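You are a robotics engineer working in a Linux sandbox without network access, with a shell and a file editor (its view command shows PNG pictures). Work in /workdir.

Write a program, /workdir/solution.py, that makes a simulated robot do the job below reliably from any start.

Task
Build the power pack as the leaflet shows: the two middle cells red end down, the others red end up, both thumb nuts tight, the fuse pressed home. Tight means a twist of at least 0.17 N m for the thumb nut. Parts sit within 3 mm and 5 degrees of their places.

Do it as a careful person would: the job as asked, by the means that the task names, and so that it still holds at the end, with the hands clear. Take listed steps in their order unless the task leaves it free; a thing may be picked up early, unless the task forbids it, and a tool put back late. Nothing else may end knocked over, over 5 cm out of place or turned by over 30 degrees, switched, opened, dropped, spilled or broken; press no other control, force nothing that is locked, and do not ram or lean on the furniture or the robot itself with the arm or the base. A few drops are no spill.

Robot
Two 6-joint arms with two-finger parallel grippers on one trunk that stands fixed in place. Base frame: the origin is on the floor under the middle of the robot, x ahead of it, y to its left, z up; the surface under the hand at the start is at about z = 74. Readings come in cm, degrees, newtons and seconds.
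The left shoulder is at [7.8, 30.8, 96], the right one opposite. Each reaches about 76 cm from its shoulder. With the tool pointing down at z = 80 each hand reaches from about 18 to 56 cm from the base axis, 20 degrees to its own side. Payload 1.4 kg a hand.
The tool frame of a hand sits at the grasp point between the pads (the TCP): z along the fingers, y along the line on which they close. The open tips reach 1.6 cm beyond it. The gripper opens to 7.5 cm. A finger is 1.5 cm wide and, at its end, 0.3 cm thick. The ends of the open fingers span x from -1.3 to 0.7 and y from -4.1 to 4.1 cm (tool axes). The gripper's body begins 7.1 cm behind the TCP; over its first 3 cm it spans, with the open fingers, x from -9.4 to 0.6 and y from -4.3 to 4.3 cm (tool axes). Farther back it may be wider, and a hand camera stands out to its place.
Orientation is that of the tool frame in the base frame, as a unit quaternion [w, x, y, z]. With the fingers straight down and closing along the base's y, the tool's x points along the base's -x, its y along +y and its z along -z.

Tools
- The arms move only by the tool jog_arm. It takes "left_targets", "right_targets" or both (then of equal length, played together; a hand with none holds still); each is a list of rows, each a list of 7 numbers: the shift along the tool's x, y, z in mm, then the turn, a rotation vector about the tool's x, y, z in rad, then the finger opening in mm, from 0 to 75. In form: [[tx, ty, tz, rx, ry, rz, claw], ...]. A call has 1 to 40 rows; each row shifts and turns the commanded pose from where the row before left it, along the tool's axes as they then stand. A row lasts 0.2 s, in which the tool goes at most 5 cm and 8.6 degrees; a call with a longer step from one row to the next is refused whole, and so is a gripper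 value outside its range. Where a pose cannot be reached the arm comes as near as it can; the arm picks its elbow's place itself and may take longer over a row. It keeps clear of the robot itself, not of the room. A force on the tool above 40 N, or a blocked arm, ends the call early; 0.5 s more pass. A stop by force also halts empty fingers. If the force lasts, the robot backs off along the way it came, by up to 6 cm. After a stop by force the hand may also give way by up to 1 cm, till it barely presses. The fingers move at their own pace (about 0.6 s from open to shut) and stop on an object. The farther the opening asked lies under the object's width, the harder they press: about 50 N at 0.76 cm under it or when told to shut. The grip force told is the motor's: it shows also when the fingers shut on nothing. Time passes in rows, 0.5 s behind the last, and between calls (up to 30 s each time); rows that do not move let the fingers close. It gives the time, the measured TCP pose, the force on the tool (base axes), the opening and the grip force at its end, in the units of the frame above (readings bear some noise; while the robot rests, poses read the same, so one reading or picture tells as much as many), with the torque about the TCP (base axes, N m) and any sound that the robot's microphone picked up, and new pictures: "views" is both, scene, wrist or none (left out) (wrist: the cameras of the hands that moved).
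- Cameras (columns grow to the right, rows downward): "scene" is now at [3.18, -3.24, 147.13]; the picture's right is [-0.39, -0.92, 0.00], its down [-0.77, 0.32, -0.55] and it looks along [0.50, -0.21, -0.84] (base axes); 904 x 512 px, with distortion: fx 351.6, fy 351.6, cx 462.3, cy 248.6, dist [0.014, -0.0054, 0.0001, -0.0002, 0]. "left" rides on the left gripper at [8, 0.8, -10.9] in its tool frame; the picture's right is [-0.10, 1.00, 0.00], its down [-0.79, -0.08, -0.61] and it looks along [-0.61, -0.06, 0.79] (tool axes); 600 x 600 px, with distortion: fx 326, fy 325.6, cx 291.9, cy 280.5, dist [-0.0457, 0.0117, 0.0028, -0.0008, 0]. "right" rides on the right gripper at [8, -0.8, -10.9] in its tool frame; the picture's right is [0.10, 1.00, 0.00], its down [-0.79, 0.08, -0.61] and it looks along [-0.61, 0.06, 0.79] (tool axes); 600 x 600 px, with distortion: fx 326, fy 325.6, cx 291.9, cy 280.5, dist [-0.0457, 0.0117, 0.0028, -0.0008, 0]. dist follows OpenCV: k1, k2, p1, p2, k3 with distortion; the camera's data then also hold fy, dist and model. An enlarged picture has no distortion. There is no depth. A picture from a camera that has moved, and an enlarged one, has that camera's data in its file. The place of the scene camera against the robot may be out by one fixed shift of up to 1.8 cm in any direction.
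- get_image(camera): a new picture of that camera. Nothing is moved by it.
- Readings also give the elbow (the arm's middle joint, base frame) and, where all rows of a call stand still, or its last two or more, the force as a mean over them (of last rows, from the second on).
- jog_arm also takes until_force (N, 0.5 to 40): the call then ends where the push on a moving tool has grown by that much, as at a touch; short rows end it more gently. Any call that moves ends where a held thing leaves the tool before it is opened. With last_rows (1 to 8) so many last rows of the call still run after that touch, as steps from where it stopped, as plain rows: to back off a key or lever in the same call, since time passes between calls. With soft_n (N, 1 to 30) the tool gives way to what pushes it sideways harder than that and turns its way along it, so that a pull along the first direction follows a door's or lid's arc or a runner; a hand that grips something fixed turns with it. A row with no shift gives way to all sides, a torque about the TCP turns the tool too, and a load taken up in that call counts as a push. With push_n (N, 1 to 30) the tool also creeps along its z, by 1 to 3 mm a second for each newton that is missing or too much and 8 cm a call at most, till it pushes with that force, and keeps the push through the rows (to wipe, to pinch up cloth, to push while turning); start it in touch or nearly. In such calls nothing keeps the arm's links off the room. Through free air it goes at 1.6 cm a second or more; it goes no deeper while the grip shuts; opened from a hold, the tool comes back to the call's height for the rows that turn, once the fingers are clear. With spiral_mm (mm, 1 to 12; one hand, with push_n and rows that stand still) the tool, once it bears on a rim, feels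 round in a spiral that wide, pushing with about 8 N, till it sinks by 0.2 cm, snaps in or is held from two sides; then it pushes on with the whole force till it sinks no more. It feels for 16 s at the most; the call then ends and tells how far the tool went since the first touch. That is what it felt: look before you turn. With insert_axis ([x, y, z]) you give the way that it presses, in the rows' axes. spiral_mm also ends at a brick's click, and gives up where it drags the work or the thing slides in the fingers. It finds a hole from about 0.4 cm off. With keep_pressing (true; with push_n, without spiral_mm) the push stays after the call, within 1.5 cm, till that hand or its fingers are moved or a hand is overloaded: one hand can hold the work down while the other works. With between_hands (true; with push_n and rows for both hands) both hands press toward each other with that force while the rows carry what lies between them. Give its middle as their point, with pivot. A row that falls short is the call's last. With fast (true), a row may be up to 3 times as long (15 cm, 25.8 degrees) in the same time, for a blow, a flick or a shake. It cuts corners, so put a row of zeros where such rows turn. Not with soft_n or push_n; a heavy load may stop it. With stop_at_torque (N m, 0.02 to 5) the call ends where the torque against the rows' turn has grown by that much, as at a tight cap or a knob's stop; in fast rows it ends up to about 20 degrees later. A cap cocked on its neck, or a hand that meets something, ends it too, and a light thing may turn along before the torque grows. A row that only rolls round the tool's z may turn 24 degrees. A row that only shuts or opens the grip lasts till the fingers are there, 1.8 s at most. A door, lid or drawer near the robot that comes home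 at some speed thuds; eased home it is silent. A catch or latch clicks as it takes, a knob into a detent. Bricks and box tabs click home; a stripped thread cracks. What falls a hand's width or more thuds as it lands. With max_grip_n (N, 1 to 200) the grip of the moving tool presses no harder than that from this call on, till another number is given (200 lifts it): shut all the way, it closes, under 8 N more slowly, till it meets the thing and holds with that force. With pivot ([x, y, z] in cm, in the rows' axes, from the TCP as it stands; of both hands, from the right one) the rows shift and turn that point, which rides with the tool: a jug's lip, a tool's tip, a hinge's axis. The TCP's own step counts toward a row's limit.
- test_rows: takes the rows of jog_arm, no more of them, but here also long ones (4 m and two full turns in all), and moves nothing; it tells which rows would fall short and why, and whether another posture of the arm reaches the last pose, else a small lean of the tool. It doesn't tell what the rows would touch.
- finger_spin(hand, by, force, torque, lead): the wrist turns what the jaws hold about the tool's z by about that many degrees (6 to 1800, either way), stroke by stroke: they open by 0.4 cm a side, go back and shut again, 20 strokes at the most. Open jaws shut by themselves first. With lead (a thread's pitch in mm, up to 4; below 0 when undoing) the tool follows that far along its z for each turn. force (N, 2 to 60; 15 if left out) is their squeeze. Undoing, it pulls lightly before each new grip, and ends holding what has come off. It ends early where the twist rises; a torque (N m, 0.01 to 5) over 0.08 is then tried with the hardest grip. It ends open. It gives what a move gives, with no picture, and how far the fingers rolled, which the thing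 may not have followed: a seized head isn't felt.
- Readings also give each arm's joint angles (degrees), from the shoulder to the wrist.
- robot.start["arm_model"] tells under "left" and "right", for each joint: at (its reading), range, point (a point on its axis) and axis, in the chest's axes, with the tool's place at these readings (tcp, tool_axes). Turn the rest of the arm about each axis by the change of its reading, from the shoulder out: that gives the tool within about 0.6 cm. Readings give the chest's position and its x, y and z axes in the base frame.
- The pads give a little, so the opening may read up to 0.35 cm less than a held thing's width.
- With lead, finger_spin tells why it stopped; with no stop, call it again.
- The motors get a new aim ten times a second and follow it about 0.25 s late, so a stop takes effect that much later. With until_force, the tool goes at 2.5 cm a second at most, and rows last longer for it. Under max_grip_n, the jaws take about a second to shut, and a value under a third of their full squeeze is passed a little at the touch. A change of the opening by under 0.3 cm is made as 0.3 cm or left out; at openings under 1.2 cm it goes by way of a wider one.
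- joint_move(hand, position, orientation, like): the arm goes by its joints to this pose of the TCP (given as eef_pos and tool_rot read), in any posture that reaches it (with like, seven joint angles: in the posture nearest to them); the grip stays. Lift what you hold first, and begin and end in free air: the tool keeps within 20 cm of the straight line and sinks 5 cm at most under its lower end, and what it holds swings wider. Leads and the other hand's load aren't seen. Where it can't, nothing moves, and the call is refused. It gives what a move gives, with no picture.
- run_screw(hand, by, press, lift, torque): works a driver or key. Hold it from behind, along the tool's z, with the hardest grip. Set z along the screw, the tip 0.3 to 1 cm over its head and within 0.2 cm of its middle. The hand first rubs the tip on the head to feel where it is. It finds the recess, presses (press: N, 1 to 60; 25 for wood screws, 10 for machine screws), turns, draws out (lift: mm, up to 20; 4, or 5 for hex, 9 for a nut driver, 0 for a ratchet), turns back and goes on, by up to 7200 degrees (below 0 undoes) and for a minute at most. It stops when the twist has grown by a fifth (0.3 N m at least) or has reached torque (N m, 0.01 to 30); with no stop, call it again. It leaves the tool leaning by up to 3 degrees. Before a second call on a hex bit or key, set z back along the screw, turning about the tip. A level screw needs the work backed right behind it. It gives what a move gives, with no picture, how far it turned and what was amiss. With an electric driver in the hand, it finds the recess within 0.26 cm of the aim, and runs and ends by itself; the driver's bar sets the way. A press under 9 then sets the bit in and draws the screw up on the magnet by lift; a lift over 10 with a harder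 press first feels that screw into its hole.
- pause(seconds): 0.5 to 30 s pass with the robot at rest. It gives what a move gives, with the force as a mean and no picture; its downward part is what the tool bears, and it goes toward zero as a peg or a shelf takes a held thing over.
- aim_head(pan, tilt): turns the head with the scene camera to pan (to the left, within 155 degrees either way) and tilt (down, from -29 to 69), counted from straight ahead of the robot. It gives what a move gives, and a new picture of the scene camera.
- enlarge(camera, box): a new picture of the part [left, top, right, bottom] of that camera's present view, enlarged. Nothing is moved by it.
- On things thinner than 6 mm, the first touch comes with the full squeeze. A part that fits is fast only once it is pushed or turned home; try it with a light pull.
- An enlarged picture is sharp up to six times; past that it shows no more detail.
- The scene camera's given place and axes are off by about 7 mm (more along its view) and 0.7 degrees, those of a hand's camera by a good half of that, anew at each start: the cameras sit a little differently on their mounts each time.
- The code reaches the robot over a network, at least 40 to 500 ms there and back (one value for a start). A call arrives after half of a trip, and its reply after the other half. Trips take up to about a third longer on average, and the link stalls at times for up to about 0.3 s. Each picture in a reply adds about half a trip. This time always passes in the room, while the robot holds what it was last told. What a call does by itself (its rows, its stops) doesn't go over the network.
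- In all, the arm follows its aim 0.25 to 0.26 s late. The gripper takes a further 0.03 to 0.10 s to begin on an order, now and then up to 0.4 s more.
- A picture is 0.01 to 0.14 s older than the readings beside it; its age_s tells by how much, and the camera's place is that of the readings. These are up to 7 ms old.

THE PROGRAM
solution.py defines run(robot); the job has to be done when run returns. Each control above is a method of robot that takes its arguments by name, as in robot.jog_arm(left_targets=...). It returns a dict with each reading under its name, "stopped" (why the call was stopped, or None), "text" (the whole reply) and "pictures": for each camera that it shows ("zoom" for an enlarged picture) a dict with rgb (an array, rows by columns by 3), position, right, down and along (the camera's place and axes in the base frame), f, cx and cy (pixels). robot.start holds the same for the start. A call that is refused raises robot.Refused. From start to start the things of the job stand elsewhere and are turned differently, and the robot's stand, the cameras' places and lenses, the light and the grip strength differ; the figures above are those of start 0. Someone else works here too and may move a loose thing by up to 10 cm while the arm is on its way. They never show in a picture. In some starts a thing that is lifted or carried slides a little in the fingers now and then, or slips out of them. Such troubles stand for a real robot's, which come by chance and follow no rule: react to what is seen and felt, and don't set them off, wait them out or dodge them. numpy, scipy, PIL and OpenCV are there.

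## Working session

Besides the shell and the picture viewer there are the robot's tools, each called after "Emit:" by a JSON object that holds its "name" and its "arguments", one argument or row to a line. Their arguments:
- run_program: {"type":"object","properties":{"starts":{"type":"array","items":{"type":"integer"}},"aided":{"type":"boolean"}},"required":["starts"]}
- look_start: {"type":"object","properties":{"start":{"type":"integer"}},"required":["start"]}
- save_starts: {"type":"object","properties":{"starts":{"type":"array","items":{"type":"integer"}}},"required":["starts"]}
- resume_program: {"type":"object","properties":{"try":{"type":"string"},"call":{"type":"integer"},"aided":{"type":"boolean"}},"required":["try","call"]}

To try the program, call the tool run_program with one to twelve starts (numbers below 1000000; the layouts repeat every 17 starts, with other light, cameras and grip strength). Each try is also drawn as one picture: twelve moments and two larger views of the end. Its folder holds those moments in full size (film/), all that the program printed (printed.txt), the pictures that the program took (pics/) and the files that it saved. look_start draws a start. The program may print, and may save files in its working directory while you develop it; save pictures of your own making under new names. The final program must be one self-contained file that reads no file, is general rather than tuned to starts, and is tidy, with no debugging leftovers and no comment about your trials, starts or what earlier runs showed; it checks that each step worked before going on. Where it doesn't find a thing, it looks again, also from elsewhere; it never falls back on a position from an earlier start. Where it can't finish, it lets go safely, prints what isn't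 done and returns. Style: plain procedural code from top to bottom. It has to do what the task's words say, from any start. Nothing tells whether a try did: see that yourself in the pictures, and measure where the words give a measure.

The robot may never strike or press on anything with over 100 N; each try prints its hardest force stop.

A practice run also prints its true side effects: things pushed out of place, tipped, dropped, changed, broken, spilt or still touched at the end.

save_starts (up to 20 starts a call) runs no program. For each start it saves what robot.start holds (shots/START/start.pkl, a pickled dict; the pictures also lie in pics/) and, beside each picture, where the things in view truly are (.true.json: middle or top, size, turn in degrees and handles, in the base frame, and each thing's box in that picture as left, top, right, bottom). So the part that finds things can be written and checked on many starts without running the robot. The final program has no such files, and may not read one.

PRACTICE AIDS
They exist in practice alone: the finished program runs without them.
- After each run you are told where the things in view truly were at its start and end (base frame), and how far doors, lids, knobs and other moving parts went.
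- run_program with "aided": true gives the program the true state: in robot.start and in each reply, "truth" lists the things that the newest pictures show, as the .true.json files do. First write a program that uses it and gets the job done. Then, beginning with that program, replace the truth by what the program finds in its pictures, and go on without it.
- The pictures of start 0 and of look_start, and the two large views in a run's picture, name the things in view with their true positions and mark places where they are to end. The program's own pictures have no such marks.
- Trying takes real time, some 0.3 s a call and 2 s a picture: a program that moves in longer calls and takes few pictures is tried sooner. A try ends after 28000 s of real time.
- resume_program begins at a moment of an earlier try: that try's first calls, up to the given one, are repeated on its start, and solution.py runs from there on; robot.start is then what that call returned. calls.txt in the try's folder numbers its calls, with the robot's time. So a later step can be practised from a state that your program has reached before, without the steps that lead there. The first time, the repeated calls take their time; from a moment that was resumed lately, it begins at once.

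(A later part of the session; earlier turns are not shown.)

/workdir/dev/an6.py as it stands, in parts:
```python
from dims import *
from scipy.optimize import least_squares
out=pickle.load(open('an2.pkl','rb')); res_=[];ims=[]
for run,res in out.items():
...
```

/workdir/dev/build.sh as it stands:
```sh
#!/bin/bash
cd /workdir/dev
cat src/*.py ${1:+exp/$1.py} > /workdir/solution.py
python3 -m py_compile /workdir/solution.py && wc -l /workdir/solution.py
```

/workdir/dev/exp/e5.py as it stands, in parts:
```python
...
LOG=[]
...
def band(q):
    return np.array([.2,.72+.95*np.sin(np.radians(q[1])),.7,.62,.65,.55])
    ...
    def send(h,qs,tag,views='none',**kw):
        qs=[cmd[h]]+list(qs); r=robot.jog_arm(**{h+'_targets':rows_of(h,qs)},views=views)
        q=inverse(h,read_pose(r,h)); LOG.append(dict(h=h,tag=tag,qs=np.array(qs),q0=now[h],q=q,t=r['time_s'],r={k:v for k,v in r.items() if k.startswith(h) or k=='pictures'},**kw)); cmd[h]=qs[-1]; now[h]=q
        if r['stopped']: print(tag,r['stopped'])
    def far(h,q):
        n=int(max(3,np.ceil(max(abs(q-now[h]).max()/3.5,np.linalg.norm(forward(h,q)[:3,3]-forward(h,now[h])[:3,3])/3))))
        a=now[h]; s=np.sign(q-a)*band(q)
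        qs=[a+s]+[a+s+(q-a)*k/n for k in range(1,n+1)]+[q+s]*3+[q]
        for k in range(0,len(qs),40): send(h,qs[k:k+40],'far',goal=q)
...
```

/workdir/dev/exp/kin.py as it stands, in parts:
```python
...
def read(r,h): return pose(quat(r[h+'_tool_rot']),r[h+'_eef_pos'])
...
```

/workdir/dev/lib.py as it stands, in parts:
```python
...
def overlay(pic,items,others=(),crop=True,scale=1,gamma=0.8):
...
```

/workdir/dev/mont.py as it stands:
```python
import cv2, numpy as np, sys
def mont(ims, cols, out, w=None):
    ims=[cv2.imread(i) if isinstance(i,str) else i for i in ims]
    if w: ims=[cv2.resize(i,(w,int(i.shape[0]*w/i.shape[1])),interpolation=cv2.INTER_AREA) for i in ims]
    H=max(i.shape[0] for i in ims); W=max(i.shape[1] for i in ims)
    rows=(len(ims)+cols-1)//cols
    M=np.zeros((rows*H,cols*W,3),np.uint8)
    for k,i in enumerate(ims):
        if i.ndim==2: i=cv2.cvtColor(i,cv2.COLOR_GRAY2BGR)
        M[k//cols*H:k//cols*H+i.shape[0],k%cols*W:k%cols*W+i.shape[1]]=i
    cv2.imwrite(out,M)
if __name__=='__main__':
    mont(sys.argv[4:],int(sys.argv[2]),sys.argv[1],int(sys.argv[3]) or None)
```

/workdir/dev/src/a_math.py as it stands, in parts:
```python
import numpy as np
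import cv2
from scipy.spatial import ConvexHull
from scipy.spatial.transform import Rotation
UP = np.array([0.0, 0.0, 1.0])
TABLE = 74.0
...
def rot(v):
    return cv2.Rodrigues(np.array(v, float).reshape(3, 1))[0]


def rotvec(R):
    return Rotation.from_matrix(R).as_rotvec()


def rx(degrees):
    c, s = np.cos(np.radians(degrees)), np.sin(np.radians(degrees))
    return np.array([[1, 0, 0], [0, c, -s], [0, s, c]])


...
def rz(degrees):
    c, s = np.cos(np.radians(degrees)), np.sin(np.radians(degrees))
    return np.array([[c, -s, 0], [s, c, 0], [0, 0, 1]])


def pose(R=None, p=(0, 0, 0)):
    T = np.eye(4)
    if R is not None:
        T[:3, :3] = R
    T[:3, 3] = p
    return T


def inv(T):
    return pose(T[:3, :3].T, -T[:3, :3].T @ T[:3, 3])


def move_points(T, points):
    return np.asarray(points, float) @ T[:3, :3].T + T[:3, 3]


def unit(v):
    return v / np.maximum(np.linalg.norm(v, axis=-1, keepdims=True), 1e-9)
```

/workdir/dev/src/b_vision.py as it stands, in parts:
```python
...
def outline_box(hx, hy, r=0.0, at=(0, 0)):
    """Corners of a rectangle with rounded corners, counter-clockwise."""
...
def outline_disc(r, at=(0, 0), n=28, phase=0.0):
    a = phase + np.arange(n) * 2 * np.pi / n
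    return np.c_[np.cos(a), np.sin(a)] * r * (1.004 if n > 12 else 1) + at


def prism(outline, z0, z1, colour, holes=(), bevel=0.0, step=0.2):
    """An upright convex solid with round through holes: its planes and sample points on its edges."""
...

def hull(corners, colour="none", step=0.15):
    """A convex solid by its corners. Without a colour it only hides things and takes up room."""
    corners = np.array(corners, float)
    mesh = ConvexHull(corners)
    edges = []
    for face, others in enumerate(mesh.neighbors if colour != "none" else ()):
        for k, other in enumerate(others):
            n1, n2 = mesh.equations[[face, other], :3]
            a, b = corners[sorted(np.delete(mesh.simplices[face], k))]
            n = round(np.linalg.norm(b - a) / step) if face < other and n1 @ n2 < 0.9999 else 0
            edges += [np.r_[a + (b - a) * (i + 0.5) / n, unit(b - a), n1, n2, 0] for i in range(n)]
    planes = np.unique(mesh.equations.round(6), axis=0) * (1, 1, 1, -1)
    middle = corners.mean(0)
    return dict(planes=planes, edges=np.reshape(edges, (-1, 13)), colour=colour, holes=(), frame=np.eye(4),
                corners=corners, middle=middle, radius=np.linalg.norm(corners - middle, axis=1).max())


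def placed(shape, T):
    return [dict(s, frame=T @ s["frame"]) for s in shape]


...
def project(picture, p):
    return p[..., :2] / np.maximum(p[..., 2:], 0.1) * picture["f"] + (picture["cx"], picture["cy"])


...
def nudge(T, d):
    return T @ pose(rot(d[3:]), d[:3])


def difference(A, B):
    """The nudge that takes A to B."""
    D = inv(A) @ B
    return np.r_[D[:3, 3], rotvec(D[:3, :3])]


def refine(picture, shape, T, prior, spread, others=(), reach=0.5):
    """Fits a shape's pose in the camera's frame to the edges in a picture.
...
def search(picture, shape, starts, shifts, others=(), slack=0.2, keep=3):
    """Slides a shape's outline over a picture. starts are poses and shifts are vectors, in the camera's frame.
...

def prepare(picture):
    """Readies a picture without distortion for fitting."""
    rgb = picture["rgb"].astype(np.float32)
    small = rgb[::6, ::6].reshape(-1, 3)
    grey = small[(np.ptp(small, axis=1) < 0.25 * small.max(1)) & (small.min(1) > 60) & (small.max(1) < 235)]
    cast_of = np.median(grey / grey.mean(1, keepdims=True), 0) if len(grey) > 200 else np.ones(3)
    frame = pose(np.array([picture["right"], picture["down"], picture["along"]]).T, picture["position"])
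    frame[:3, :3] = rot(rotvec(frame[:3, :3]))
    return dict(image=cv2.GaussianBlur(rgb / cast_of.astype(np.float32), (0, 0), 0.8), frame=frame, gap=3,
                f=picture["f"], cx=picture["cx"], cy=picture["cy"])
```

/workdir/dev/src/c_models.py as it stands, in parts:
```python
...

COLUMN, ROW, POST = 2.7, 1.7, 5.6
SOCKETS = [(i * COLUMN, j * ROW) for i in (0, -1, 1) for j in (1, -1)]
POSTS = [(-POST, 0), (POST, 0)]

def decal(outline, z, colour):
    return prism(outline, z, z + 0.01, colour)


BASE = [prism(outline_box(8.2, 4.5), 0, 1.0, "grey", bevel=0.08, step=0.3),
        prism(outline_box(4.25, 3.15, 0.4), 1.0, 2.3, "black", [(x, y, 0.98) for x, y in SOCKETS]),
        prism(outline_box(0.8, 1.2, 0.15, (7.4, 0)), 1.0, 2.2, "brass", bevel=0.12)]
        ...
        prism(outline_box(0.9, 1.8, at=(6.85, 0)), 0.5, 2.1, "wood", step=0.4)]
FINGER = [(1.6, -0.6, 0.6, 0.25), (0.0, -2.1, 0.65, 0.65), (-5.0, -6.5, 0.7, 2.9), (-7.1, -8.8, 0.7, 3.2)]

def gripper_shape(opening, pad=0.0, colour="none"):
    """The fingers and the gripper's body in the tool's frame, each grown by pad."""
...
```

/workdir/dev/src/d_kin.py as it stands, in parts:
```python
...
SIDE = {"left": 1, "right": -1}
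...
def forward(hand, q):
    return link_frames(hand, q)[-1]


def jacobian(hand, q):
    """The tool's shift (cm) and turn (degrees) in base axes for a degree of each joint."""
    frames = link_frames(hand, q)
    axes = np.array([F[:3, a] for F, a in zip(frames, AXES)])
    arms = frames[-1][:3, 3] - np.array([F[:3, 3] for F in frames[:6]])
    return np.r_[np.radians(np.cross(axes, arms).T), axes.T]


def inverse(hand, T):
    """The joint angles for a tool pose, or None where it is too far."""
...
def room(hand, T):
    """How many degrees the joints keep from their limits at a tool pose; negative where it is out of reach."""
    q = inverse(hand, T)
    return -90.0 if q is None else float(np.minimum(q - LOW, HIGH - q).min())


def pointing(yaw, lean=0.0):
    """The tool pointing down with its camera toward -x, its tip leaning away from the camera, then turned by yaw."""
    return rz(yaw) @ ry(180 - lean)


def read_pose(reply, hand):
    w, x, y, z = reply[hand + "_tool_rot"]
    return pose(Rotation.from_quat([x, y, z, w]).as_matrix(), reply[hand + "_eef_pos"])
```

```bash
cd /workdir/dev; cat > an9.py <<'E'
from lib import *
L=pickle.load(open(f'/workdir/runs/008_start3/log.pkl','rb')); h='right'
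S=[l for l in L if l['r'].get('pictures')]
for l in S:
    J=jacobian(h,l['q']); r=l['r']; tau=np.degrees(J[:3]).T@r.get(h+'_mean force',r[h+'_force'])/100+J[3:].T@r[h+'_ft_torque']
    print(l['tag'],(l['qs'][-1]-l['q']),tau,r.get(h+'_mean force'))
E
python3 an9.py
```

```text
zero [ 0.36  0.45 -1.15  0.21  0.1   0.59] [ 0.04  0.24  0.63  0.44  0.   -0.06] [-1.43, -1.15, -0.37]
zero [ 0.37  0.43 -1.13  0.2   0.11  0.6 ] [-0.03  0.35  0.63  0.38  0.04 -0.06] [-1.1, -1.11, -0.68]
zero [ 0.36  0.42 -1.09  0.17  0.1   0.59] [ 0.01  0.41  0.79  0.52  0.02 -0.04] [-1.51, -1.23, -0.66]
zero [ 0.37  0.4  -1.07  0.16  0.11  0.6 ] [ 0.03  0.54  0.78  0.43 -0.03 -0.01] [-1.27, -0.93, -1.1]
zero [ 0.36  0.39 -1.03  0.14  0.1   0.59] [ 0.07  0.41  0.71  0.42 -0.05 -0.03] [-1.38, -0.96, -0.79]
s0 [ 0.44  0.39 -1.    0.11  0.1   0.64] [-0.08  0.53  0.58  0.24  0.07 -0.03] None
s0 [ 0.4   0.46 -1.08  0.22  0.04  0.53] [-0.32  0.67  0.93  0.49  0.19 -0.12] None
s0 [ 0.48  0.47 -1.07  0.2   0.04  0.53] [-0.24  0.44  0.9   0.6   0.11 -0.1 ] None
s0 [ 0.53  0.46 -1.05  0.19  0.04  0.5 ] [-0.18  0.44  0.89  0.6   0.07 -0.09] None
s0 [ 0.42  0.41 -0.99  0.18  0.01  0.45] [-0.57  0.54  1.04  0.65  0.26 -0.14] None
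s0 [ 0.3   0.44 -0.97  0.13 -0.01  0.36] [-0.21  1.07  2.    1.21  0.11 -0.13] None
s0 [ 0.36  0.42 -0.93  0.1  -0.    0.46] [-0.39  0.9   1.59  0.91  0.15 -0.11] None
s0 [ 0.33  0.5  -1.07  0.31  0.04  0.34] [ 0.12  0.45  0.72  0.41 -0.08 -0.07] None
s0 [ 0.35  0.35 -0.85  0.09 -0.03  0.29] [-0.66  0.72  1.77  1.18  0.29 -0.14] None
s0 [ 0.31  0.45 -0.95  0.24  0.02  0.3 ] [-0.22  1.15  2.44  1.52  0.1  -0.11] None
s0 [ 0.05  0.45 -0.95  0.23 -0.01  0.31] [-0.44  0.54  0.92  0.53  0.17 -0.13] None
s0 [ 0.12  0.44 -0.93  0.22 -0.01  0.3 ] [-0.41  0.7   1.54  1.    0.21 -0.12] None
s0 [ 0.19  0.43 -0.9   0.2  -0.01  0.28] [-0.24  1.19  2.19  1.31  0.11 -0.1 ] None
s0 [ 0.25  0.4  -0.85  0.18 -0.02  0.26] [-0.35  0.28  1.13  0.88  0.15 -0.09] None
s1 [-0.02  1.09 -0.8   0.15  0.06  0.36] [-0.01  0.59  1.77  1.31  0.01 -0.04] None
s1 [-0.03  1.16 -0.78  0.14  0.05  0.35] [-0.15  0.71  2.08  1.49  0.05 -0.  ] None
s1 [-0.05  1.21 -0.74  0.13  0.05  0.32] [-0.15  0.68  1.77  1.22  0.08 -0.07] None
s1 [-0.01  1.28 -0.75  0.15  0.06  0.36] [ 0.02  0.26  0.94  0.76 -0.03 -0.  ] None
s1 [-0.01  1.36 -0.75  0.15  0.06  0.36] [-0.04  0.28  1.17  0.94 -0.01 -0.02] None
s1 [ 0.01  1.43 -0.76  0.17  0.06  0.38] [-0.04 -0.37  0.54  0.8   0.01 -0.04] None
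s1 [-0.06  1.24 -0.71  0.13  0.04  0.32] [-0.25  0.15  1.28  1.13  0.12 -0.14] None
s1 [ 0.02  1.23 -0.66  0.07  0.08  0.25] [-0.05  0.17  0.86  0.75  0.04 -0.09] None
s1 [-0.08  1.31 -0.7   0.1   0.09  0.4 ] [-0.01  0.07  0.95  0.88  0.04 -0.07] None
s1 [-0.08  1.39 -0.7   0.1   0.09  0.4 ] [-0.17  0.1   0.99  0.89  0.09 -0.03] None
s1 [-0.14  1.12 -0.6   0.05 -0.04  0.34] [-0.02  0.28  1.24  1.03  0.02 -0.08] None
s1 [-0.03  1.1  -0.68  0.13  0.01  0.31] [-0.12 -0.04  0.76  0.73  0.04 -0.08] None
s1 [-0.05  1.18 -0.69  0.13  0.01  0.29] [ 0.22 -0.02  0.28  0.35 -0.12 -0.02] None
s1 [-0.05  1.25 -0.7   0.15  0.01  0.29] [-0.06 -0.14  0.17  0.29  0.01 -0.04] None
s2 [-0.07  0.12 -0.2   0.13  0.01  0.27] [ 0.27 -0.52 -0.72 -0.34 -0.12 -0.01] None
s2 [-0.04  0.15 -0.16  0.14  0.01  0.29] [-0.12 -0.58 -1.13 -0.67  0.07 -0.07] None
s2 [-0.04  0.14 -0.1   0.16  0.01  0.29] [-0.2  -0.15 -0.6  -0.47  0.07 -0.03] None
s2 [-0.03  0.15 -0.05  0.19  0.01  0.31] [-0.19 -0.8  -1.5  -0.89  0.11 -0.02] None
s2 [-0.06  0.13 -0.11  0.24  0.05  0.28] [-0.14 -0.9  -1.71 -0.99  0.06 -0.06] None
s2 [-0.03  0.16 -0.55  0.48  0.03  0.19] [-0.13 -0.29 -0.42 -0.2   0.09 -0.07] None
s2 [-0.14  0.12 -0.41  0.41 -0.08  0.2 ] [-0.11 -0.62 -0.87 -0.42  0.08 -0.07] None
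s2 [-0.11  0.13 -0.37  0.44 -0.07  0.23] [ 0.2  -0.31 -0.84 -0.57 -0.1  -0.01] None
s2 [-0.11  0.21 -0.52  0.49 -0.03  0.23] [ 0.02 -0.64 -1.53 -0.99 -0.01 -0.03] None
s2 [-0.06  0.12 -0.32  0.35  0.03  0.27] [ 0.16 -0.48 -1.01 -0.62 -0.07  0.  ] None
s2 [-0.07  0.13 -0.28  0.38  0.02  0.26] [-0.1  -0.84 -1.39 -0.72  0.04 -0.05] None
s2 [-0.04  0.14 -0.23  0.41  0.03  0.3 ] [ 0.12 -1.08 -1.65 -0.81 -0.06  0.02] None
s2 [ 0.05  0.12 -0.15  0.42  0.04  0.38] [ 0.2  -0.31 -0.03  0.15 -0.11  0.01] None
s2 [ 0.04  0.14 -0.09  0.43  0.04  0.37] [ 0.01  0.15  0.43  0.27 -0.01 -0.04] None
s3 [-0.04  0.11 -0.86  0.83  0.03  0.29] [ 0.22 -0.01  0.26  0.25 -0.08 -0.03] None
s3 [-0.1   0.11 -0.81  0.86  0.03  0.34] [ 0.27  0.12  0.22  0.11 -0.14  0.03] None
s3 [-0.13  0.13 -0.84  0.95  0.02  0.31] [ 0.07  0.06  0.08 -0.01 -0.04  0.01] None
s3 [-0.14  0.12 -0.8   1.    0.02  0.3 ] [ 0.02 -0.17  0.04  0.13  0.03 -0.03] None
s3 [-0.07  0.18 -0.89  0.5   0.04  0.25] [-0.28  1.18  2.41  1.49  0.13 -0.17] None
s3 [-0.07  0.18 -0.88  0.56  0.04  0.25] [ 0.18  1.16  2.26  1.34 -0.08 -0.04] None
s3 [-0.06  0.17 -0.84  0.61  0.04  0.26] [-0.17  0.13  0.84  0.71  0.07 -0.08] None
s3 [-0.06  0.14 -0.79  0.67  0.04  0.26] [-0.16  0.34  0.98  0.68  0.04 -0.06] None
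s3 [-0.06  0.14 -0.77  0.73  0.04  0.26] [ 0.31  0.44  0.82  0.45 -0.08 -0.08] None
s3 [-0.05  0.13 -0.75  0.8   0.04  0.27] [ 0.15  0.37  0.37  0.1  -0.05 -0.03] None
s3 [-0.05  0.13 -0.75  0.88  0.04  0.27] [-0.04  0.03 -0.03 -0.07  0.05 -0.07] None
s3 [ 0.01  0.2  -0.78  0.93  0.05  0.33] [-0.01  0.34  0.23 -0.02  0.02 -0.02] None
s3 [ 0.    0.21 -0.81  1.02  0.05  0.33] [-0.09 -0.23 -0.55 -0.39  0.04 -0.04] None
s3 [-0.02  0.13 -0.7   0.4  -0.04  0.27] [ 0.06  0.71  1.47  0.89 -0.02 -0.07] None
```

```bash
cd /workdir/dev
python3 - <<'E'
s=open('src/c_models.py').read()
a=s.index('BASE = ['); b=s.index('CELL = ')
s=s[:a]+'''BASE = [prism(outline_box(8.15, 4.43), 0, 1.1, "none"), decal(outline_box(8.13, 4.41), 1.11, "white", 0.3),
        prism(outline_box(4.29, 3.08, 0.37), 1.12, 2.55, "black", [(x, y, 1.0) for x, y in SOCKETS]),
        prism(outline_box(0.77, 1.27, 0.15, (7.41, 0)), 1.12, 2.31, "brass", bevel=0.12)]
BASE += [decal(outline_disc(0.62, at), 1.2, "white") for at in SOCKETS]
BASE += [prism(outline_disc(0.647, at, 6, np.pi / 6), 1.12, 6.25, "brass") for at in POSTS]
BASE += [prism(outline_disc(0.29, at, 16), 6.25, 9.9, "grey", bevel=0.08) for at in POSTS]
BASE += [decal(outline_box(*arm, at=(x, -3.8)), 1.12, "red") for x in (-COLUMN, COLUMN)
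         for arm in ((0.415, 0.108), (0.108, 0.415))]
'''+s[b:]
s=s.replace('''def decal(outline, z, colour):
    return prism(outline, z, z + 0.01, colour)''','''def decal(outline, z, colour, step=0.2):
    return prism(outline, z, z + 0.01, colour, step=step)''').replace("2.7, 1.7, 5.6","2.7, 1.7, 5.61")
open('src/c_models.py','w').write(s)
s=open('exp/e5.py').read()
s=s[:s.index("    h='right'")].replace("[.2,.72","[.35,.72")
s+='''    h='right'
    q0=inverse(h,pose(pointing(40,10),(44,-2,87.5))); far(h,q0)
    b=band(q0); v=np.array([1,1,-1,1,1,1.])
    for mode in ('a1','a2','a3','d1','d2','d3'):
        for i in range(8):
            q=q0+rng.normal(0,.2,6)
            if mode[0]=='a':
                size,n,hold={'a1':(1.2,2,2),'a2':(2.,4,2),'a3':(2.,2,1)}[mode]
                qs=[q-v*(size+b)]*2+[q+v*(b-size*(1-k/n)) for k in range(1,n+1)]+[q+v*b]*hold+[q]
            else:
                amp,rep={'d1':(np.linspace(2.4,.8,8),1),'d2':(np.linspace(2.2,1.,5),2),'d3':(np.linspace(3,1,6),1)}[mode]
                qs=[q+v*b*a*(-1)**k for k,a in enumerate(amp) for _ in range(rep)]+[q]
            send(h,qs,mode,goal=q); LOG[-1]['z']=robot.enlarge(camera=h,box=[110,30,490,410])['pictures']['zoom']
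    pickle.dump(LOG,open('log.pkl','wb'))
'''
open('exp/e6.py','w').write(s)
E
./build.sh e6
```

```text
474 /workdir/solution.py
```

Emit:
{"name": "run_program", "arguments": {
  "starts": [3],
  "aided": true
}}

```text
start 3: the program ran to its end; ended at 146 s after 99 calls; force stops 0; side effects: none; picture: runs/009_start3/film.png
truly, at the start (base frame, cm): pack base middle [44.0, -2.5, 78.9], turned -5.0 degrees; cell middle [54.5, 18.2, 77.2], turned 142.0 degrees; cell middle [42.7, 13.7, 77.6], turned -66.0 degrees; cell middle [44.6, 9.5, 77.6], turned -66.0 degrees; cell middle [35.9, 15.7, 77.6], turned -66.0 degrees; cell middle [37.8, 11.5, 77.6], turned -66.0 degrees; cell middle [26.3, -17.1, 77.2], turned 178.0 degrees; spacer frame middle [27.0, 12.4, 74.4], turned -101.0 degrees; wide contact cap middle [33.1, -35.3, 74.6], turned 83.0 degrees; narrow contact cap middle [29.8, -21.2, 74.6], turned 84.0 degrees; protection board middle [48.3, -26.8, 75.8], turned 157.0 degrees; thumb nut middle [29.2, -9.3, 74.7], turned -67.0 degrees; thumb nut middle [24.2, -28.0, 74.7], turned -51.0 degrees; fuse middle [43.0, -16.3, 74.4], turned -83.0 degrees; board rest middle [44.1, -30.0, 75.0], turned -88.0 degrees; cell holder middle [40.2, 12.6, 74.8], turned -66.0 degrees
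truly, at the end (base frame, cm): pack base middle [44.0, -2.5, 78.9], turned -5.0 degrees; cell middle [54.5, 18.2, 77.2], turned 142.0 degrees; cell middle [42.7, 13.7, 77.6], turned -66.0 degrees; cell middle [44.6, 9.5, 77.6], turned -66.0 degrees; cell middle [35.9, 15.7, 77.6], turned -66.0 degrees; cell middle [37.8, 11.5, 77.6], turned -66.0 degrees; cell middle [26.3, -17.1, 77.2], turned 178.0 degrees; spacer frame middle [27.0, 12.4, 74.4], turned -101.0 degrees; wide contact cap middle [33.1, -35.3, 74.6], turned 83.0 degrees; narrow contact cap middle [29.8, -21.2, 74.6], turned 84.0 degrees; protection board middle [48.3, -26.8, 75.8], turned 157.0 degrees; thumb nut middle [29.2, -9.3, 74.7], turned -67.0 degrees; thumb nut middle [24.2, -28.0, 74.7], turned -51.0 degrees; fuse middle [43.0, -16.3, 74.4], turned -83.0 degrees; cell holder middle [40.2, 12.6, 74.8], turned -66.0 degrees; blue plug middle [28.1, 36.5, 74.6], turned -90.0 degrees
```

```bash
cd /workdir/dev; cat > an10.py <<'E'
from lib import *
L=pickle.load(open(f'/workdir/runs/009_start3/log.pkl','rb')); h='right'
S=[l for l in L if 'z' in l]
W=pose(rz(-5),(44,-2.5,74)); pic=prepare(S[0]['z']); M=inv(forward(h,S[0]['q']))@pic['frame']; G=placed(gripper_shape(7.5,.5),inv(M))
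g=np.arange(-4,4.1,.25); sh=np.array([(a,b,c) for a in g for b in g for c in (-2,0,2)])
T=search(pic,BASE,[inv(pic['frame'])@W],sh,G,slack=.3,keep=1)[0][1]
T,s,n=refine(pic,BASE,T,T,(2,2,2,5,5,5),G,reach=1);T,s,n=refine(pic,BASE,T,T,(2,2,2,5,5,5),G); print(s,n); W=pic['frame']@T
cv2.imwrite('a.png',overlay(pic,[(BASE,T)],G))
R={}
for l in S:
    pic=prepare(l['z']); T0=inv(pic['frame'])@W; T,s,n=refine(pic,BASE,T0,T0,(1,1,1,.3,.3,.3),G)
    tool=W@inv(T)@inv(M); goal=forward(h,l['goal'])
    R.setdefault(l['tag'],[]).append(np.r_[10*(tool[:3,3]-goal[:3,3]),10*(forward(h,l['q'])[:3,3]-tool[:3,3]),l['q']-l['goal']])
for k,v in R.items(): v=np.array(v); print(k,'mean',v.mean(0),'std',v.std(0,ddof=1))
E
python3 an10.py
```

```text
0.8861337995869992 583
a1 mean [-1.07 -0.92 -1.36  0.   -0.18 -0.16 -0.06 -0.01  0.37 -0.03 -0.17 -0.29] std [0.69 0.85 1.07 0.2  0.31 0.14 0.09 0.37 0.5  0.35 0.1  0.16]
a2 mean [-1.82 -1.1  -2.72  0.03 -0.05 -0.21 -0.02 -0.    0.67 -0.21 -0.18 -0.23] std [0.47 0.61 1.17 0.22 0.17 0.15 0.06 0.22 0.4  0.31 0.08 0.12]
a3 mean [-2.68  0.24 -2.49  0.48 -0.75 -0.23  0.01 -0.2   0.98 -0.47 -0.36 -0.33] std [1.33 0.71 1.2  0.21 0.44 0.1  0.13 0.32 0.57 0.29 0.13 0.19]
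d1 mean [-2.3   0.44 -4.14  0.83 -0.97  0.17  0.08  0.35  0.27 -0.06  0.07  0.02] std [1.32 1.56 1.09 0.59 0.68 0.23 0.14 0.2  0.44 0.33 0.14 0.24]
d2 mean [-2.43  0.32 -3.71  0.48 -0.84  0.05  0.12  0.22  0.44 -0.11  0.08  0.05] std [1.17 0.65 0.68 0.36 0.37 0.16 0.09 0.3  0.64 0.39 0.04 0.15]
d3 mean [-4.05  1.45 -6.52  1.24 -1.62  0.26  0.23  0.48  0.57 -0.23  0.17  0.18] std [1.82 1.23 2.75 0.26 0.47 0.13 0.15 0.29 0.63 0.3  0.16 0.21]
```

```bash
cd /workdir/dev; cat > an10b.py <<'E'
from lib import *
import matplotlib; matplotlib.use('Agg'); import matplotlib.pyplot as plt
L=pickle.load(open(f'/workdir/runs/009_start3/log.pkl','rb')); h='right'
S=[l for l in L if 'z' in l]
f,ax=plt.subplots(2,3,figsize=(15,9))
for j in range(6):
    for m in ('a1','a2','a3','d1','d2','d3'):
        ax.flat[j].plot([l['goal'][j] for l in S if l['tag']==m],[l['q'][j] for l in S if l['tag']==m],'o' if m[0]=='a' else 'x',label=m)
    ax.flat[j].grid(); ax.flat[j].axline((S[0]['goal'][j],)*2,slope=1)
ax.flat[0].legend(); plt.tight_layout(); plt.savefig('a.png',dpi=80)
E
python3 an10b.py 2>&1 | tail -1
```

```text
ModuleNotFoundError: No module named 'matplotlib'
```

```bash
cd /workdir/dev; cat > an10b.py <<'E'
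from lib import *
L=pickle.load(open(f'/workdir/runs/009_start3/log.pkl','rb')); h='right'
S=[l for l in L if 'z' in l and l['tag'] in('a1','a2')]
for j in (1,2,3):
    print(j,[(l['tag'][1],round(float(l['goal'][j]),2),round(float(l['q'][j]),2)) for l in sorted(S,key=lambda l:l['q'][j])])
E
python3 an10b.py
```

```text
1 [('1', 49.41, 49.0), ('2', 49.8, 49.38), ('1', 49.69, 49.41), ('2', 49.7, 49.62), ('1', 49.62, 49.63), ('2', 49.35, 49.65), ('2', 49.62, 49.7), ('2', 49.64, 49.71), ('2', 49.77, 49.73), ('2', 49.87, 49.75), ('2', 49.73, 49.92), ('1', 50.07, 49.92), ('1', 50.06, 49.93), ('1', 49.68, 49.96), ('1', 50.2, 50.04), ('1', 49.6, 50.35)]
2 [('1', 56.3, 55.64), ('2', 56.48, 56.61), ('1', 56.79, 56.72), ('1', 56.12, 56.73), ('2', 56.39, 56.76), ('1', 56.33, 56.83), ('1', 56.34, 56.9), ('2', 56.67, 57.18), ('1', 56.62, 57.21), ('2', 56.6, 57.22), ('2', 56.79, 57.3), ('1', 56.43, 57.32), ('2', 56.5, 57.33), ('1', 56.84, 57.4), ('2', 56.35, 57.43), ('2', 56.66, 58.02)]
3 [('2', 63.53, 62.93), ('2', 63.71, 63.15), ('1', 63.64, 63.21), ('2', 63.75, 63.29), ('1', 63.6, 63.38), ('1', 63.69, 63.44), ('1', 63.57, 63.46), ('2', 63.68, 63.53), ('2', 63.5, 63.56), ('1', 63.7, 63.56), ('1', 63.81, 63.73), ('2', 63.83, 63.73), ('2', 63.95, 63.84), ('1', 63.65, 63.96), ('2', 63.73, 63.98), ('1', 63.82, 64.5)]
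```

```bash
cd /workdir/dev
python3 - <<'E'
s=open('src/c_models.py').read()
s=s[:s.index('FINGER = [')]
s+='''

# ----------------------------------------------------------------------------- the hand

TIP = 1.5
FINGER = [(TIP, -0.45, 0.65, 0.27), (-1.2, -2.7, 0.68, 0.72), (-5.0, -6.0, 0.7, 2.6), (-7.1, -8.8, 0.7, 3.2)]


def block(xs, ys, zs):
    return hull([(x, y, z) for x in xs for y in ys for z in zs])


def fingers(opening, pad=0.0):
    """The fingers in the tool's frame, grown by pad."""
    return [hull([(x, side * (opening / 2 + y), z + pad * (z > 0)) for z, x0, x1, thick in levels
                  for x in (x0 - pad, x1 + pad) for y in (-pad, thick + pad)])
            for side in (-1, 1) for levels in zip(FINGER, FINGER[1:])]


def fingertips():
    """The faces that make the outline of the wide open fingers, as the hand's camera sees it."""
    solids = []
    for side in (-1, 1):
        inner = ((0.65, 1.4), (-0.41, 1.4), (-1.61, 0.1), (-4.23, -3.9), (0.65, -3.9))
        solids.append(hull([(x, side * y, z) for x, z in inner for y in (3.765, 3.785)], "black", 0.08))
        for edge in (((1.4, 0.25), (-0.94, 0.67), (-3.9, 0.67)), ((0.06, 0.1), (-3.9, 1.88))):
            solids.append(hull([(x, side * (3.765 + y), z) for z, thick in edge for y in (0.01, thick)
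                                for x in (0.62, 0.64)], "black", 0.08))
    return [dict(s, edges=s["edges"][s["edges"][:, 2] > -2.9]) for s in solids]


PALM = [block((-9.8, 1.2), (-5.2, 5.2), (-6.2, -10.2))]
WRIST = [block((6.3, 10), (-2.7, 2.7), (-9.2, -13.4)), block((-1, 8), (-1.5, 1.5), (-10, -14)),
         block((-8.4, -0.4), (-4, 4), (-10, -17)), block((-9.9, 1.1), (-5.5, 5.5), (-14, -28))]
'''
open('src/c_models.py','w').write(s)
s=open('src/b_vision.py').read()
s=s.replace('''def hull(corners, colour="none", step=0.15):
    """A convex solid by its corners. Without a colour it only hides things and takes up room."""''','''def hull(corners, colour="none", step=0.6):
    """A convex solid by its corners. Without a colour it only hides things and takes up room."""''')
s=s.replace('enumerate(mesh.neighbors if colour != "none" else ())','enumerate(mesh.neighbors)')
open('src/b_vision.py','w').write(s)
E
cat > src/e_arm.py <<'E'


# ----------------------------------------------------------------------------- driving the arms
# The joints lag behind their aim by a band of friction. Every move leads each joint by that band,
# and ends by taking the lead away, so that the arm does not creep on.

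BAND = np.array([0.35, 0.72, 0.72, 0.62, 0.68, 0.62])
LAG = np.array([0.05, 0.1, 0.08, 0.17, 0.17, 0.17])
ROW_TIME = 0.2


class Trouble(Exception):
    """A step did not go as planned."""


def make_arm(robot, hand):
    """An arm's state. Its joint angles q are the readings plus the offsets found by calibration."""
    read = inverse(hand, read_pose(robot.start, hand))
    mount = inv(read_pose(robot.start, hand)) @ camera_frame(robot.start["pictures"][hand])
    return dict(robot=robot, hand=hand, q=read, aim=read, offset=np.zeros(6), band=BAND.copy(), mount=mount,
                claw=7.5, width=robot.start[hand + "_grip_width"], held=None, adrift=False)


def tool(arm):
    return forward(arm["hand"], arm["q"])


def take_reply(arm, reply):
    read = inverse(arm["hand"], read_pose(reply, arm["hand"]))
    if read is None:
        joints = np.array(reply[arm["hand"] + "_joint angles"])[[0, 1, 3, 4, 5, 6]]
        read = (joints - (0, 0, 0, 0, 90, 0)) * np.where([1, 0, 0, 0, 1, 1], -SIDE[arm["hand"]] ** 0, 1)
    arm.update(q=read + arm["offset"], width=reply[arm["hand"] + "_grip_width"], reply=reply)
    if reply["stopped"]:
        arm.update(aim=read, adrift=True)


def send(arm, aims, **options):
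    """Sends a series of joint aims as rows. Gives why the arm stopped early, or None."""
    hand, rows, last = arm["hand"], [], arm["aim"]
    for aim in aims:
        d = difference(forward(hand, last), forward(hand, aim))
        n = int(max(np.linalg.norm(d[:3]) / 4.8, np.degrees(np.linalg.norm(d[3:])) / 8.3)) + 1
        for k in range(n):
            d = difference(*(forward(hand, last + (aim - last) * j / n) for j in (k, k + 1)))
            rows.append([*(10 * d[:3]).tolist(), *d[3:].tolist(), 10 * float(arm["claw"])])
        last = aim
    arm["aim"] = last
    for first in range(0, len(rows), 40):
        reply = arm["robot"].jog_arm(**{hand + "_targets": rows[first:first + 40]}, views="none", **options)
        take_reply(arm, reply)
        if reply["stopped"]:
            return reply["stopped"]
    return None


def drive(arm, path, wait=2, free=True, **options):
    """Follows joint angles, one set to a row. In free air, the miss at the end is learnt from."""
    path = np.r_[[arm["q"]], path]
    speed = np.gradient(np.r_[path, path[-1:]], axis=0)[:-1] / ROW_TIME
    speed[[0, -1]] = 0
    way, run, aims = np.zeros(6), np.zeros(6), []
    for k, q in enumerate(path):
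        step = path[min(k + 1, len(path) - 1)] - path[max(k - 1, 0)]
        turned = (abs(step) > 0.04) & (np.sign(step) != way)
        way = np.where(turned, np.sign(step), way)
        run = np.where(turned, 0, run) + abs(q - path[max(k - 1, 0)])
        band = arm["band"] + (0, 0.95 * max(np.sin(np.radians(q[1])), 0), 0, 0, 0, 0)
        aims.append(q - arm["offset"] + way * band + LAG * speed[k])
    stopped = send(arm, aims + aims[-1:] * wait + [path[-1] - arm["offset"]], **options)
    if free and not stopped:
        miss = np.where((run > 1) | arm["adrift"], arm["q"] - path[-1], 0)
        arm["aim"] = arm["aim"] + miss * (1.0 if arm["adrift"] else 0.6)
        arm["band"] = np.clip(arm["band"] - 0.1 * way * np.clip(miss, -0.5, 0.5), 0.6 * BAND, 1.6 * BAND)
        arm["adrift"] = False
    return stopped


def between(a, b, n=None):
    """Joint angles on the way from a to b, without a."""
    n = n or int(abs(b - a).max() / 3) + 1
    return [a + (b - a) * k / n for k in range(1, n + 1)]


def straight(hand, A, B):
    """Joint angles along a straight line between two tool poses, or None where it leaves the arm's reach."""
    d = difference(A, B)
    n = int(max(np.linalg.norm(d[:3]), np.degrees(np.linalg.norm(d[3:])) / 3)) + 1
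    path = [inverse(hand, nudge(A, d * k / n)) for k in range(1, n + 1)]
    return None if any(q is None for q in path) else path


def paced(arm, path, speed):
    """One set of joint angles to a row along a path, easing in and out of speed (cm/s)."""
    path = np.r_[[arm["q"]], path]
    poses = [forward(arm["hand"], q) for q in path]
    steps = np.array([difference(A, B) for A, B in zip(poses, poses[1:])])
    rows = np.max([np.linalg.norm(steps[:, :3], axis=1) / (speed * ROW_TIME),
                   np.degrees(np.linalg.norm(steps[:, 3:], axis=1)) / min(7.2, 0.7 * speed),
                   abs(np.diff(path, axis=0)).max(1) / 9], axis=0)
    done = np.r_[0, np.cumsum(rows + 1e-6)]
    n = int(done[-1] + 2.6)
    pace = np.minimum(1, np.minimum(np.arange(n) + 1.2, np.arange(n)[::-1] + 0.7) / 2.2)
    return np.array([np.interp(np.cumsum(pace) / pace.sum() * done[-1], done, joint) for joint in path.T]).T


def line(arm, T, speed=8.0, **options):
    path = straight(arm["hand"], tool(arm), T)
    if path is None:
        raise Trouble("a move leaves the arm's reach")
    return drive(arm, paced(arm, path, speed), **options)


def set_fingers(arm, opening, force=None):
    arm["claw"] = float(np.clip(opening, 0, 7.5))
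    send(arm, [arm["aim"]] * 2, **({"max_grip_n": force} if force else {}))


def settle(arm, T, within, back=UP, tries=4):
    """Brings the tool to a pose within so many cm across the direction back, from which it comes in.

    Joints stick when they are moved by a little, so each try backs off and comes in afresh."""
    hand = arm["hand"]
    goal, away = inverse(hand, T), inverse(hand, pose(p=1.3 * back) @ T)
    if goal is None or away is None:
        raise Trouble("a pose is out of reach")
    J = jacobian(hand, goal)[:3]
    across = np.eye(3) - np.outer(back, back)
    signs = np.array(list(itertools.product((-1, 1), repeat=6)))
    options = signs * np.maximum(abs(away - goal), (0.9, 1.4, 1.4, 1.4, 1.3, 1.3))
    swing = options @ J.T
    away = goal + options[np.argmin(np.linalg.norm(swing - 1.3 * back, axis=1))]
    for _ in range(tries):
        miss = tool(arm)[:3, 3] - T[:3, 3]
        turn = np.degrees(np.linalg.norm(difference(tool(arm), T)[3:]))
        if np.linalg.norm(across @ miss) < within and abs(miss @ back) < within + 0.12 and turn < 0.5 + 6 * within:
            return True
        if drive(arm, between(arm["q"], away, 2) + [away] + between(away, goal, 4)):
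            return False
    return False


# ----------------------------------------------------------------------------- room for the hands

def body_of(solids):
    """Solids gathered for distance tests."""
    points, planes = [], []
    for s in solids:
        edges = s["edges"][:, :3]
        points.append(move_points(s["frame"], edges[::1 + len(edges) // 110]))
        planes.append(s["planes"] * (1, 1, 1, -1) @ inv(s["frame"]))
    sizes = np.array([len(p) for p in planes])
    return dict(points=np.concatenate(points), planes=np.concatenate(planes), starts=np.cumsum(sizes) - sizes)


def outside(body, points):
    """How far the nearest of the points lies outside a body; a little less than that by its corners."""
    if not len(points):
        return np.inf
    heights = body["planes"][:, :3] @ points.T + body["planes"][:, 3:]
    return float(np.maximum.reduceat(heights, body["starts"]).min())


@functools.lru_cache(200)
def hand_solids(opening):
    return fingers(opening) + PALM + WRIST


@functools.lru_cache(200)
def hand_body(opening):
    return body_of(hand_solids(opening))


def gap(body, T, obstacles):
    """The room between a body at pose T and the table or obstacles, which are bodies; up to 4 cm."""
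    points = move_points(T, body["points"])
    low, high = points.min(0) - 4, points.max(0) + 4
    room_left = min(4.0, points[:, 2].min() - TABLE)
    for other in obstacles:
        if room_left < 0:
            break
        theirs = other["points"]
        mine = points[((points > theirs.min(0) - room_left) & (points < theirs.max(0) + room_left)).all(1)]
        theirs = theirs[((theirs > low) & (theirs < high)).all(1)]
        room_left = min(room_left, outside(other, mine), outside(body, move_points(inv(T), theirs)))
    return room_left
E
sed -i 's/^import numpy as np$/import functools\nimport itertools\n\nimport numpy as np/' src/a_math.py
python3 - <<'E'
s=open('src/b_vision.py').read()
s=s.replace('''    frame = pose(np.array([picture["right"], picture["down"], picture["along"]]).T, picture["position"])
    frame[:3, :3] = rot(rotvec(frame[:3, :3]))
''','').replace("frame=frame, gap=3,\n                f=","gap=3,\n                frame=camera_frame(picture), f=")
s=s.replace('''def prepare(picture):''','''def camera_frame(picture):
    return pose(rot(rotvec(np.array([picture["right"], picture["down"], picture["along"]]).T)), picture["position"])


def prepare(picture):''')
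open('src/b_vision.py','w').write(s)
s=open('src/e_arm.py').read()
s=s.replace('''        joints = np.array(reply[arm["hand"] + "_joint angles"])[[0, 1, 3, 4, 5, 6]]
        read = (joints - (0, 0, 0, 0, 90, 0)) * np.where([1, 0, 0, 0, 1, 1], -SIDE[arm["hand"]] ** 0, 1)
''','''        read = np.array(reply[arm["hand"] + "_joint angles"])[[0, 1, 3, 4, 5, 6]] - (0, 0, 0, 0, 90, 0)
''')
open('src/e_arm.py','w').write(s)
E
python3 - <<'E'
import sys; sys.path.insert(0,'/workdir/dev')
from lib import *
L=pickle.load(open('/workdir/runs/007_start5/log.pkl','rb'))
for h in SIDE:
    l=[l for l in L if l['h']==h and l['tag']=='far'][2]; print(h,l['q'],l['r'][h+'_joint angles'])
E
```

```text
left [-32.52  24.49  85.75  60.8    2.96  17.09] [32.5, 24.5, 0.0, 85.7, 60.9, 87.0, -17.1]
right [ 32.77  23.96  85.84  60.8   -2.63 -16.86] [32.7, 24.0, 0.0, 85.9, 60.7, 87.3, -17.0]
```

```bash
cd /workdir/dev; python3 - <<'E'
s=open('src/e_arm.py').read()
s=s.replace('''- (0, 0, 0, 0, 90, 0)
''','''- (0, 0, 0, 0, 90, 0)
        read[[0, 4, 5]] *= -SIDE[arm["hand"]]
''')
open('src/e_arm.py','w').write(s)
s=open('src/a_math.py').read()
s=s.replace("from scipy.spatial import ConvexHull","from scipy.optimize import least_squares\nfrom scipy.spatial import ConvexHull")
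open('src/a_math.py','w').write(s)
E
cat > src/f_calib.py <<'E'


# ----------------------------------------------------------------------------- looking with the hands

SIGHT = unit(np.array([-0.42, 0.0, 0.91]))


def corners_of(shape, T):
    return np.concatenate([move_points(T @ s["frame"], s["corners"]) for s in shape])


def grid(reach, step, heights=(0.0,)):
    ticks = np.arange(-round(reach / step), round(reach / step) + 1) * step
    return np.array([(x, y, z) for x in ticks for y in ticks for z in heights if np.hypot(x, y) <= reach + step / 2])


def look(arm, points, margin=1.5):
    """An enlarged picture of these places from a hand's camera, with the camera's calibrated pose."""
    robot, hand = arm["robot"], arm["hand"]
    lens = robot.start["pictures"][hand]
    size = min(lens["rgb"].shape[:2])
    frame = tool(arm) @ arm["mount"]
    seen = move_points(inv(frame), points)
    uv = np.clip(project(lens, seen), 0, size)
    half = np.ptp(uv, axis=0).max() / 2 + margin * lens["f"] / max(seen[:, 2].mean(), 5)
    half = int(np.clip(half, size / 8, size / 2))
    u, v = np.clip((uv.min(0) + uv.max(0)) / 2, half, size - half).astype(int).tolist()
    picture = prepare(robot.enlarge(camera=hand, box=[u - half, v - half, u + half, v + half])["pictures"]["zoom"])
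    own = placed(fingers(arm["width"] + 0.1, 0.12) + PALM, inv(arm["mount"]))
    return dict(picture, frame=frame, own=own, covered=coverage(picture, own))


def coverage(picture, solids):
    """Marks the pixels that these solids, given in the camera's frame, cover."""
    mask = np.zeros(picture["image"].shape[:2], np.float32)
    for s in solids:
        corners = move_points(s["frame"], s["corners"])
        corners = corners[corners[:, 2] > 0.5]
        if len(corners) > 2:
            cv2.fillConvexPoly(mask, cv2.convexHull(project(picture, corners).clip(-4000, 4000).astype(np.int32)), 1)
    return mask


def sighting_poses(hand, target, count):
    """Joint angles, as unlike each other as may be, from which a hand's camera sees a target from the robot's side."""
    options = []
    bearing = np.degrees(np.arctan2(target[1] - 30 * SIDE[hand], target[0] - 6))
    for turn, lean, sway, height in itertools.product(range(-90, 91, 15), (-10, 5, 20, 35), (-15, 0, 15), (17, 21)):
        R = rz(bearing + turn) @ rx(sway) @ pointing(0, lean)
        sight, camera = R @ SIGHT, R @ (8, 0, -10.9)
        distance = (TABLE + height + camera[2] - target[2]) / max(-sight[2], 0.01)
        T = pose(R, target - distance * sight - camera)
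        front = move_points(T, hand_body(7.5)["points"])[:, 0].max()
        if distance < 40 and room(hand, T) > 6 and T[0, 3] > 20 and front < target[0] + 5 and T[1, 3] * SIDE[hand] > -18:
            options.append(inverse(hand, T))
    if len(options) < count:
        raise Trouble("the base cannot be seen from near enough")
    options = np.array(options)
    chosen = [options[np.argmin(np.linalg.norm(options - options.mean(0), axis=1))]]
    while len(chosen) < count:
        apart = np.linalg.norm((options[:, None] - np.array(chosen)) * (1, 1, 1, 1, 1, 0.7), axis=2)
        chosen.append(options[apart.min(1).argmax()])
    return sorted(chosen, key=lambda q: q[5] * SIDE[hand])


def find_fingers(arm, pictures):
    """Sets the camera's place on the hand from the fingers' outline in pictures with different backgrounds."""
    picture = dict(pictures[0], image=np.percentile([p["image"] for p in pictures], 75, axis=0).astype(np.float32))
    del picture["covered"]
    shape, expected = fingertips(), inv(arm["mount"])
    T = search(picture, shape, [expected], grid(1.0, 0.1, (-1, -0.5, 0, 0.5, 1)), slack=0.12, keep=1)[0][1]
    T, score, _ = refine(picture, shape, T, expected, (0.5, 0.5, 0.5, 0.02, 0.02, 0.02), reach=0.3)
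    arm["fingers"] = (T, np.array([0.06, 0.04, 0.1])) if score > 0.6 else (expected, np.full(3, 0.35))


def solve_offsets(arms, sightings, base):
    """Fits the joints' offsets, the cameras' mounts and the base's place to all sightings of the base."""
    def unpack(x):
        fits = {arm["hand"]: (v[:6], inv(nudge(arm["fingers"][0], np.r_[v[6:9], np.radians(v[9:])])))
                for arm, v in zip(arms, x[4:].reshape(-1, 12))}
        return fits, pose(p=x[:3]) @ base @ pose(rz(x[3]))

    def misses(x):
        fits, place = unpack(x)
        out = [x[:4] / (3, 3, 0.05, 3)]
        out += [v / np.r_[[2.5] * 6, arm["fingers"][1], [0.3] * 3] for arm, v in zip(arms, x[4:].reshape(-1, 12))]
        for hand, read, seen in sightings:
            d = difference(forward(hand, read + fits[hand][0]) @ fits[hand][1] @ seen, place)
            out.append(np.r_[d[:3] / (0.06, 0.06, 0.08), np.degrees(d[3:]) / 0.25])
        return np.concatenate(out)

    result = least_squares(misses, np.zeros(4 + 12 * len(arms)), loss="soft_l1", f_scale=2)
    fits, place = unpack(result.x)
    for arm in arms:
        offset, arm["mount"] = fits[arm["hand"]]
        arm["q"], arm["offset"] = arm["q"] - arm["offset"] + offset, offset
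    return place, float(np.sqrt(np.mean(result.fun[-6 * len(sightings):] ** 2)))


def park_pose(hand):
    return inverse(hand, pose(pointing(0), (26, 42 * SIDE[hand], 98)))


def calibrate(arms, base):
    """Looks at the base from several postures of each arm to learn where the hands and cameras truly are."""
    sightings = []
    for arm in arms:
        arm["fingers"] = (inv(arm["mount"]), np.full(3, 0.35))
    for arm in arms:
        pictures = []
        for q in sighting_poses(arm["hand"], base[:3, 3] + 2 * UP, 5):
            drive(arm, paced(arm, between(arm["q"], q), 20))
            window = move_points(tool(arm) @ pose(p=(8, 0, -10.9)), [20 * SIGHT])
            picture = look(arm, window, margin=11.5) if not pictures else look_again(arm, pictures[0])
    return base
E
echo
```

```text
(no output)
```

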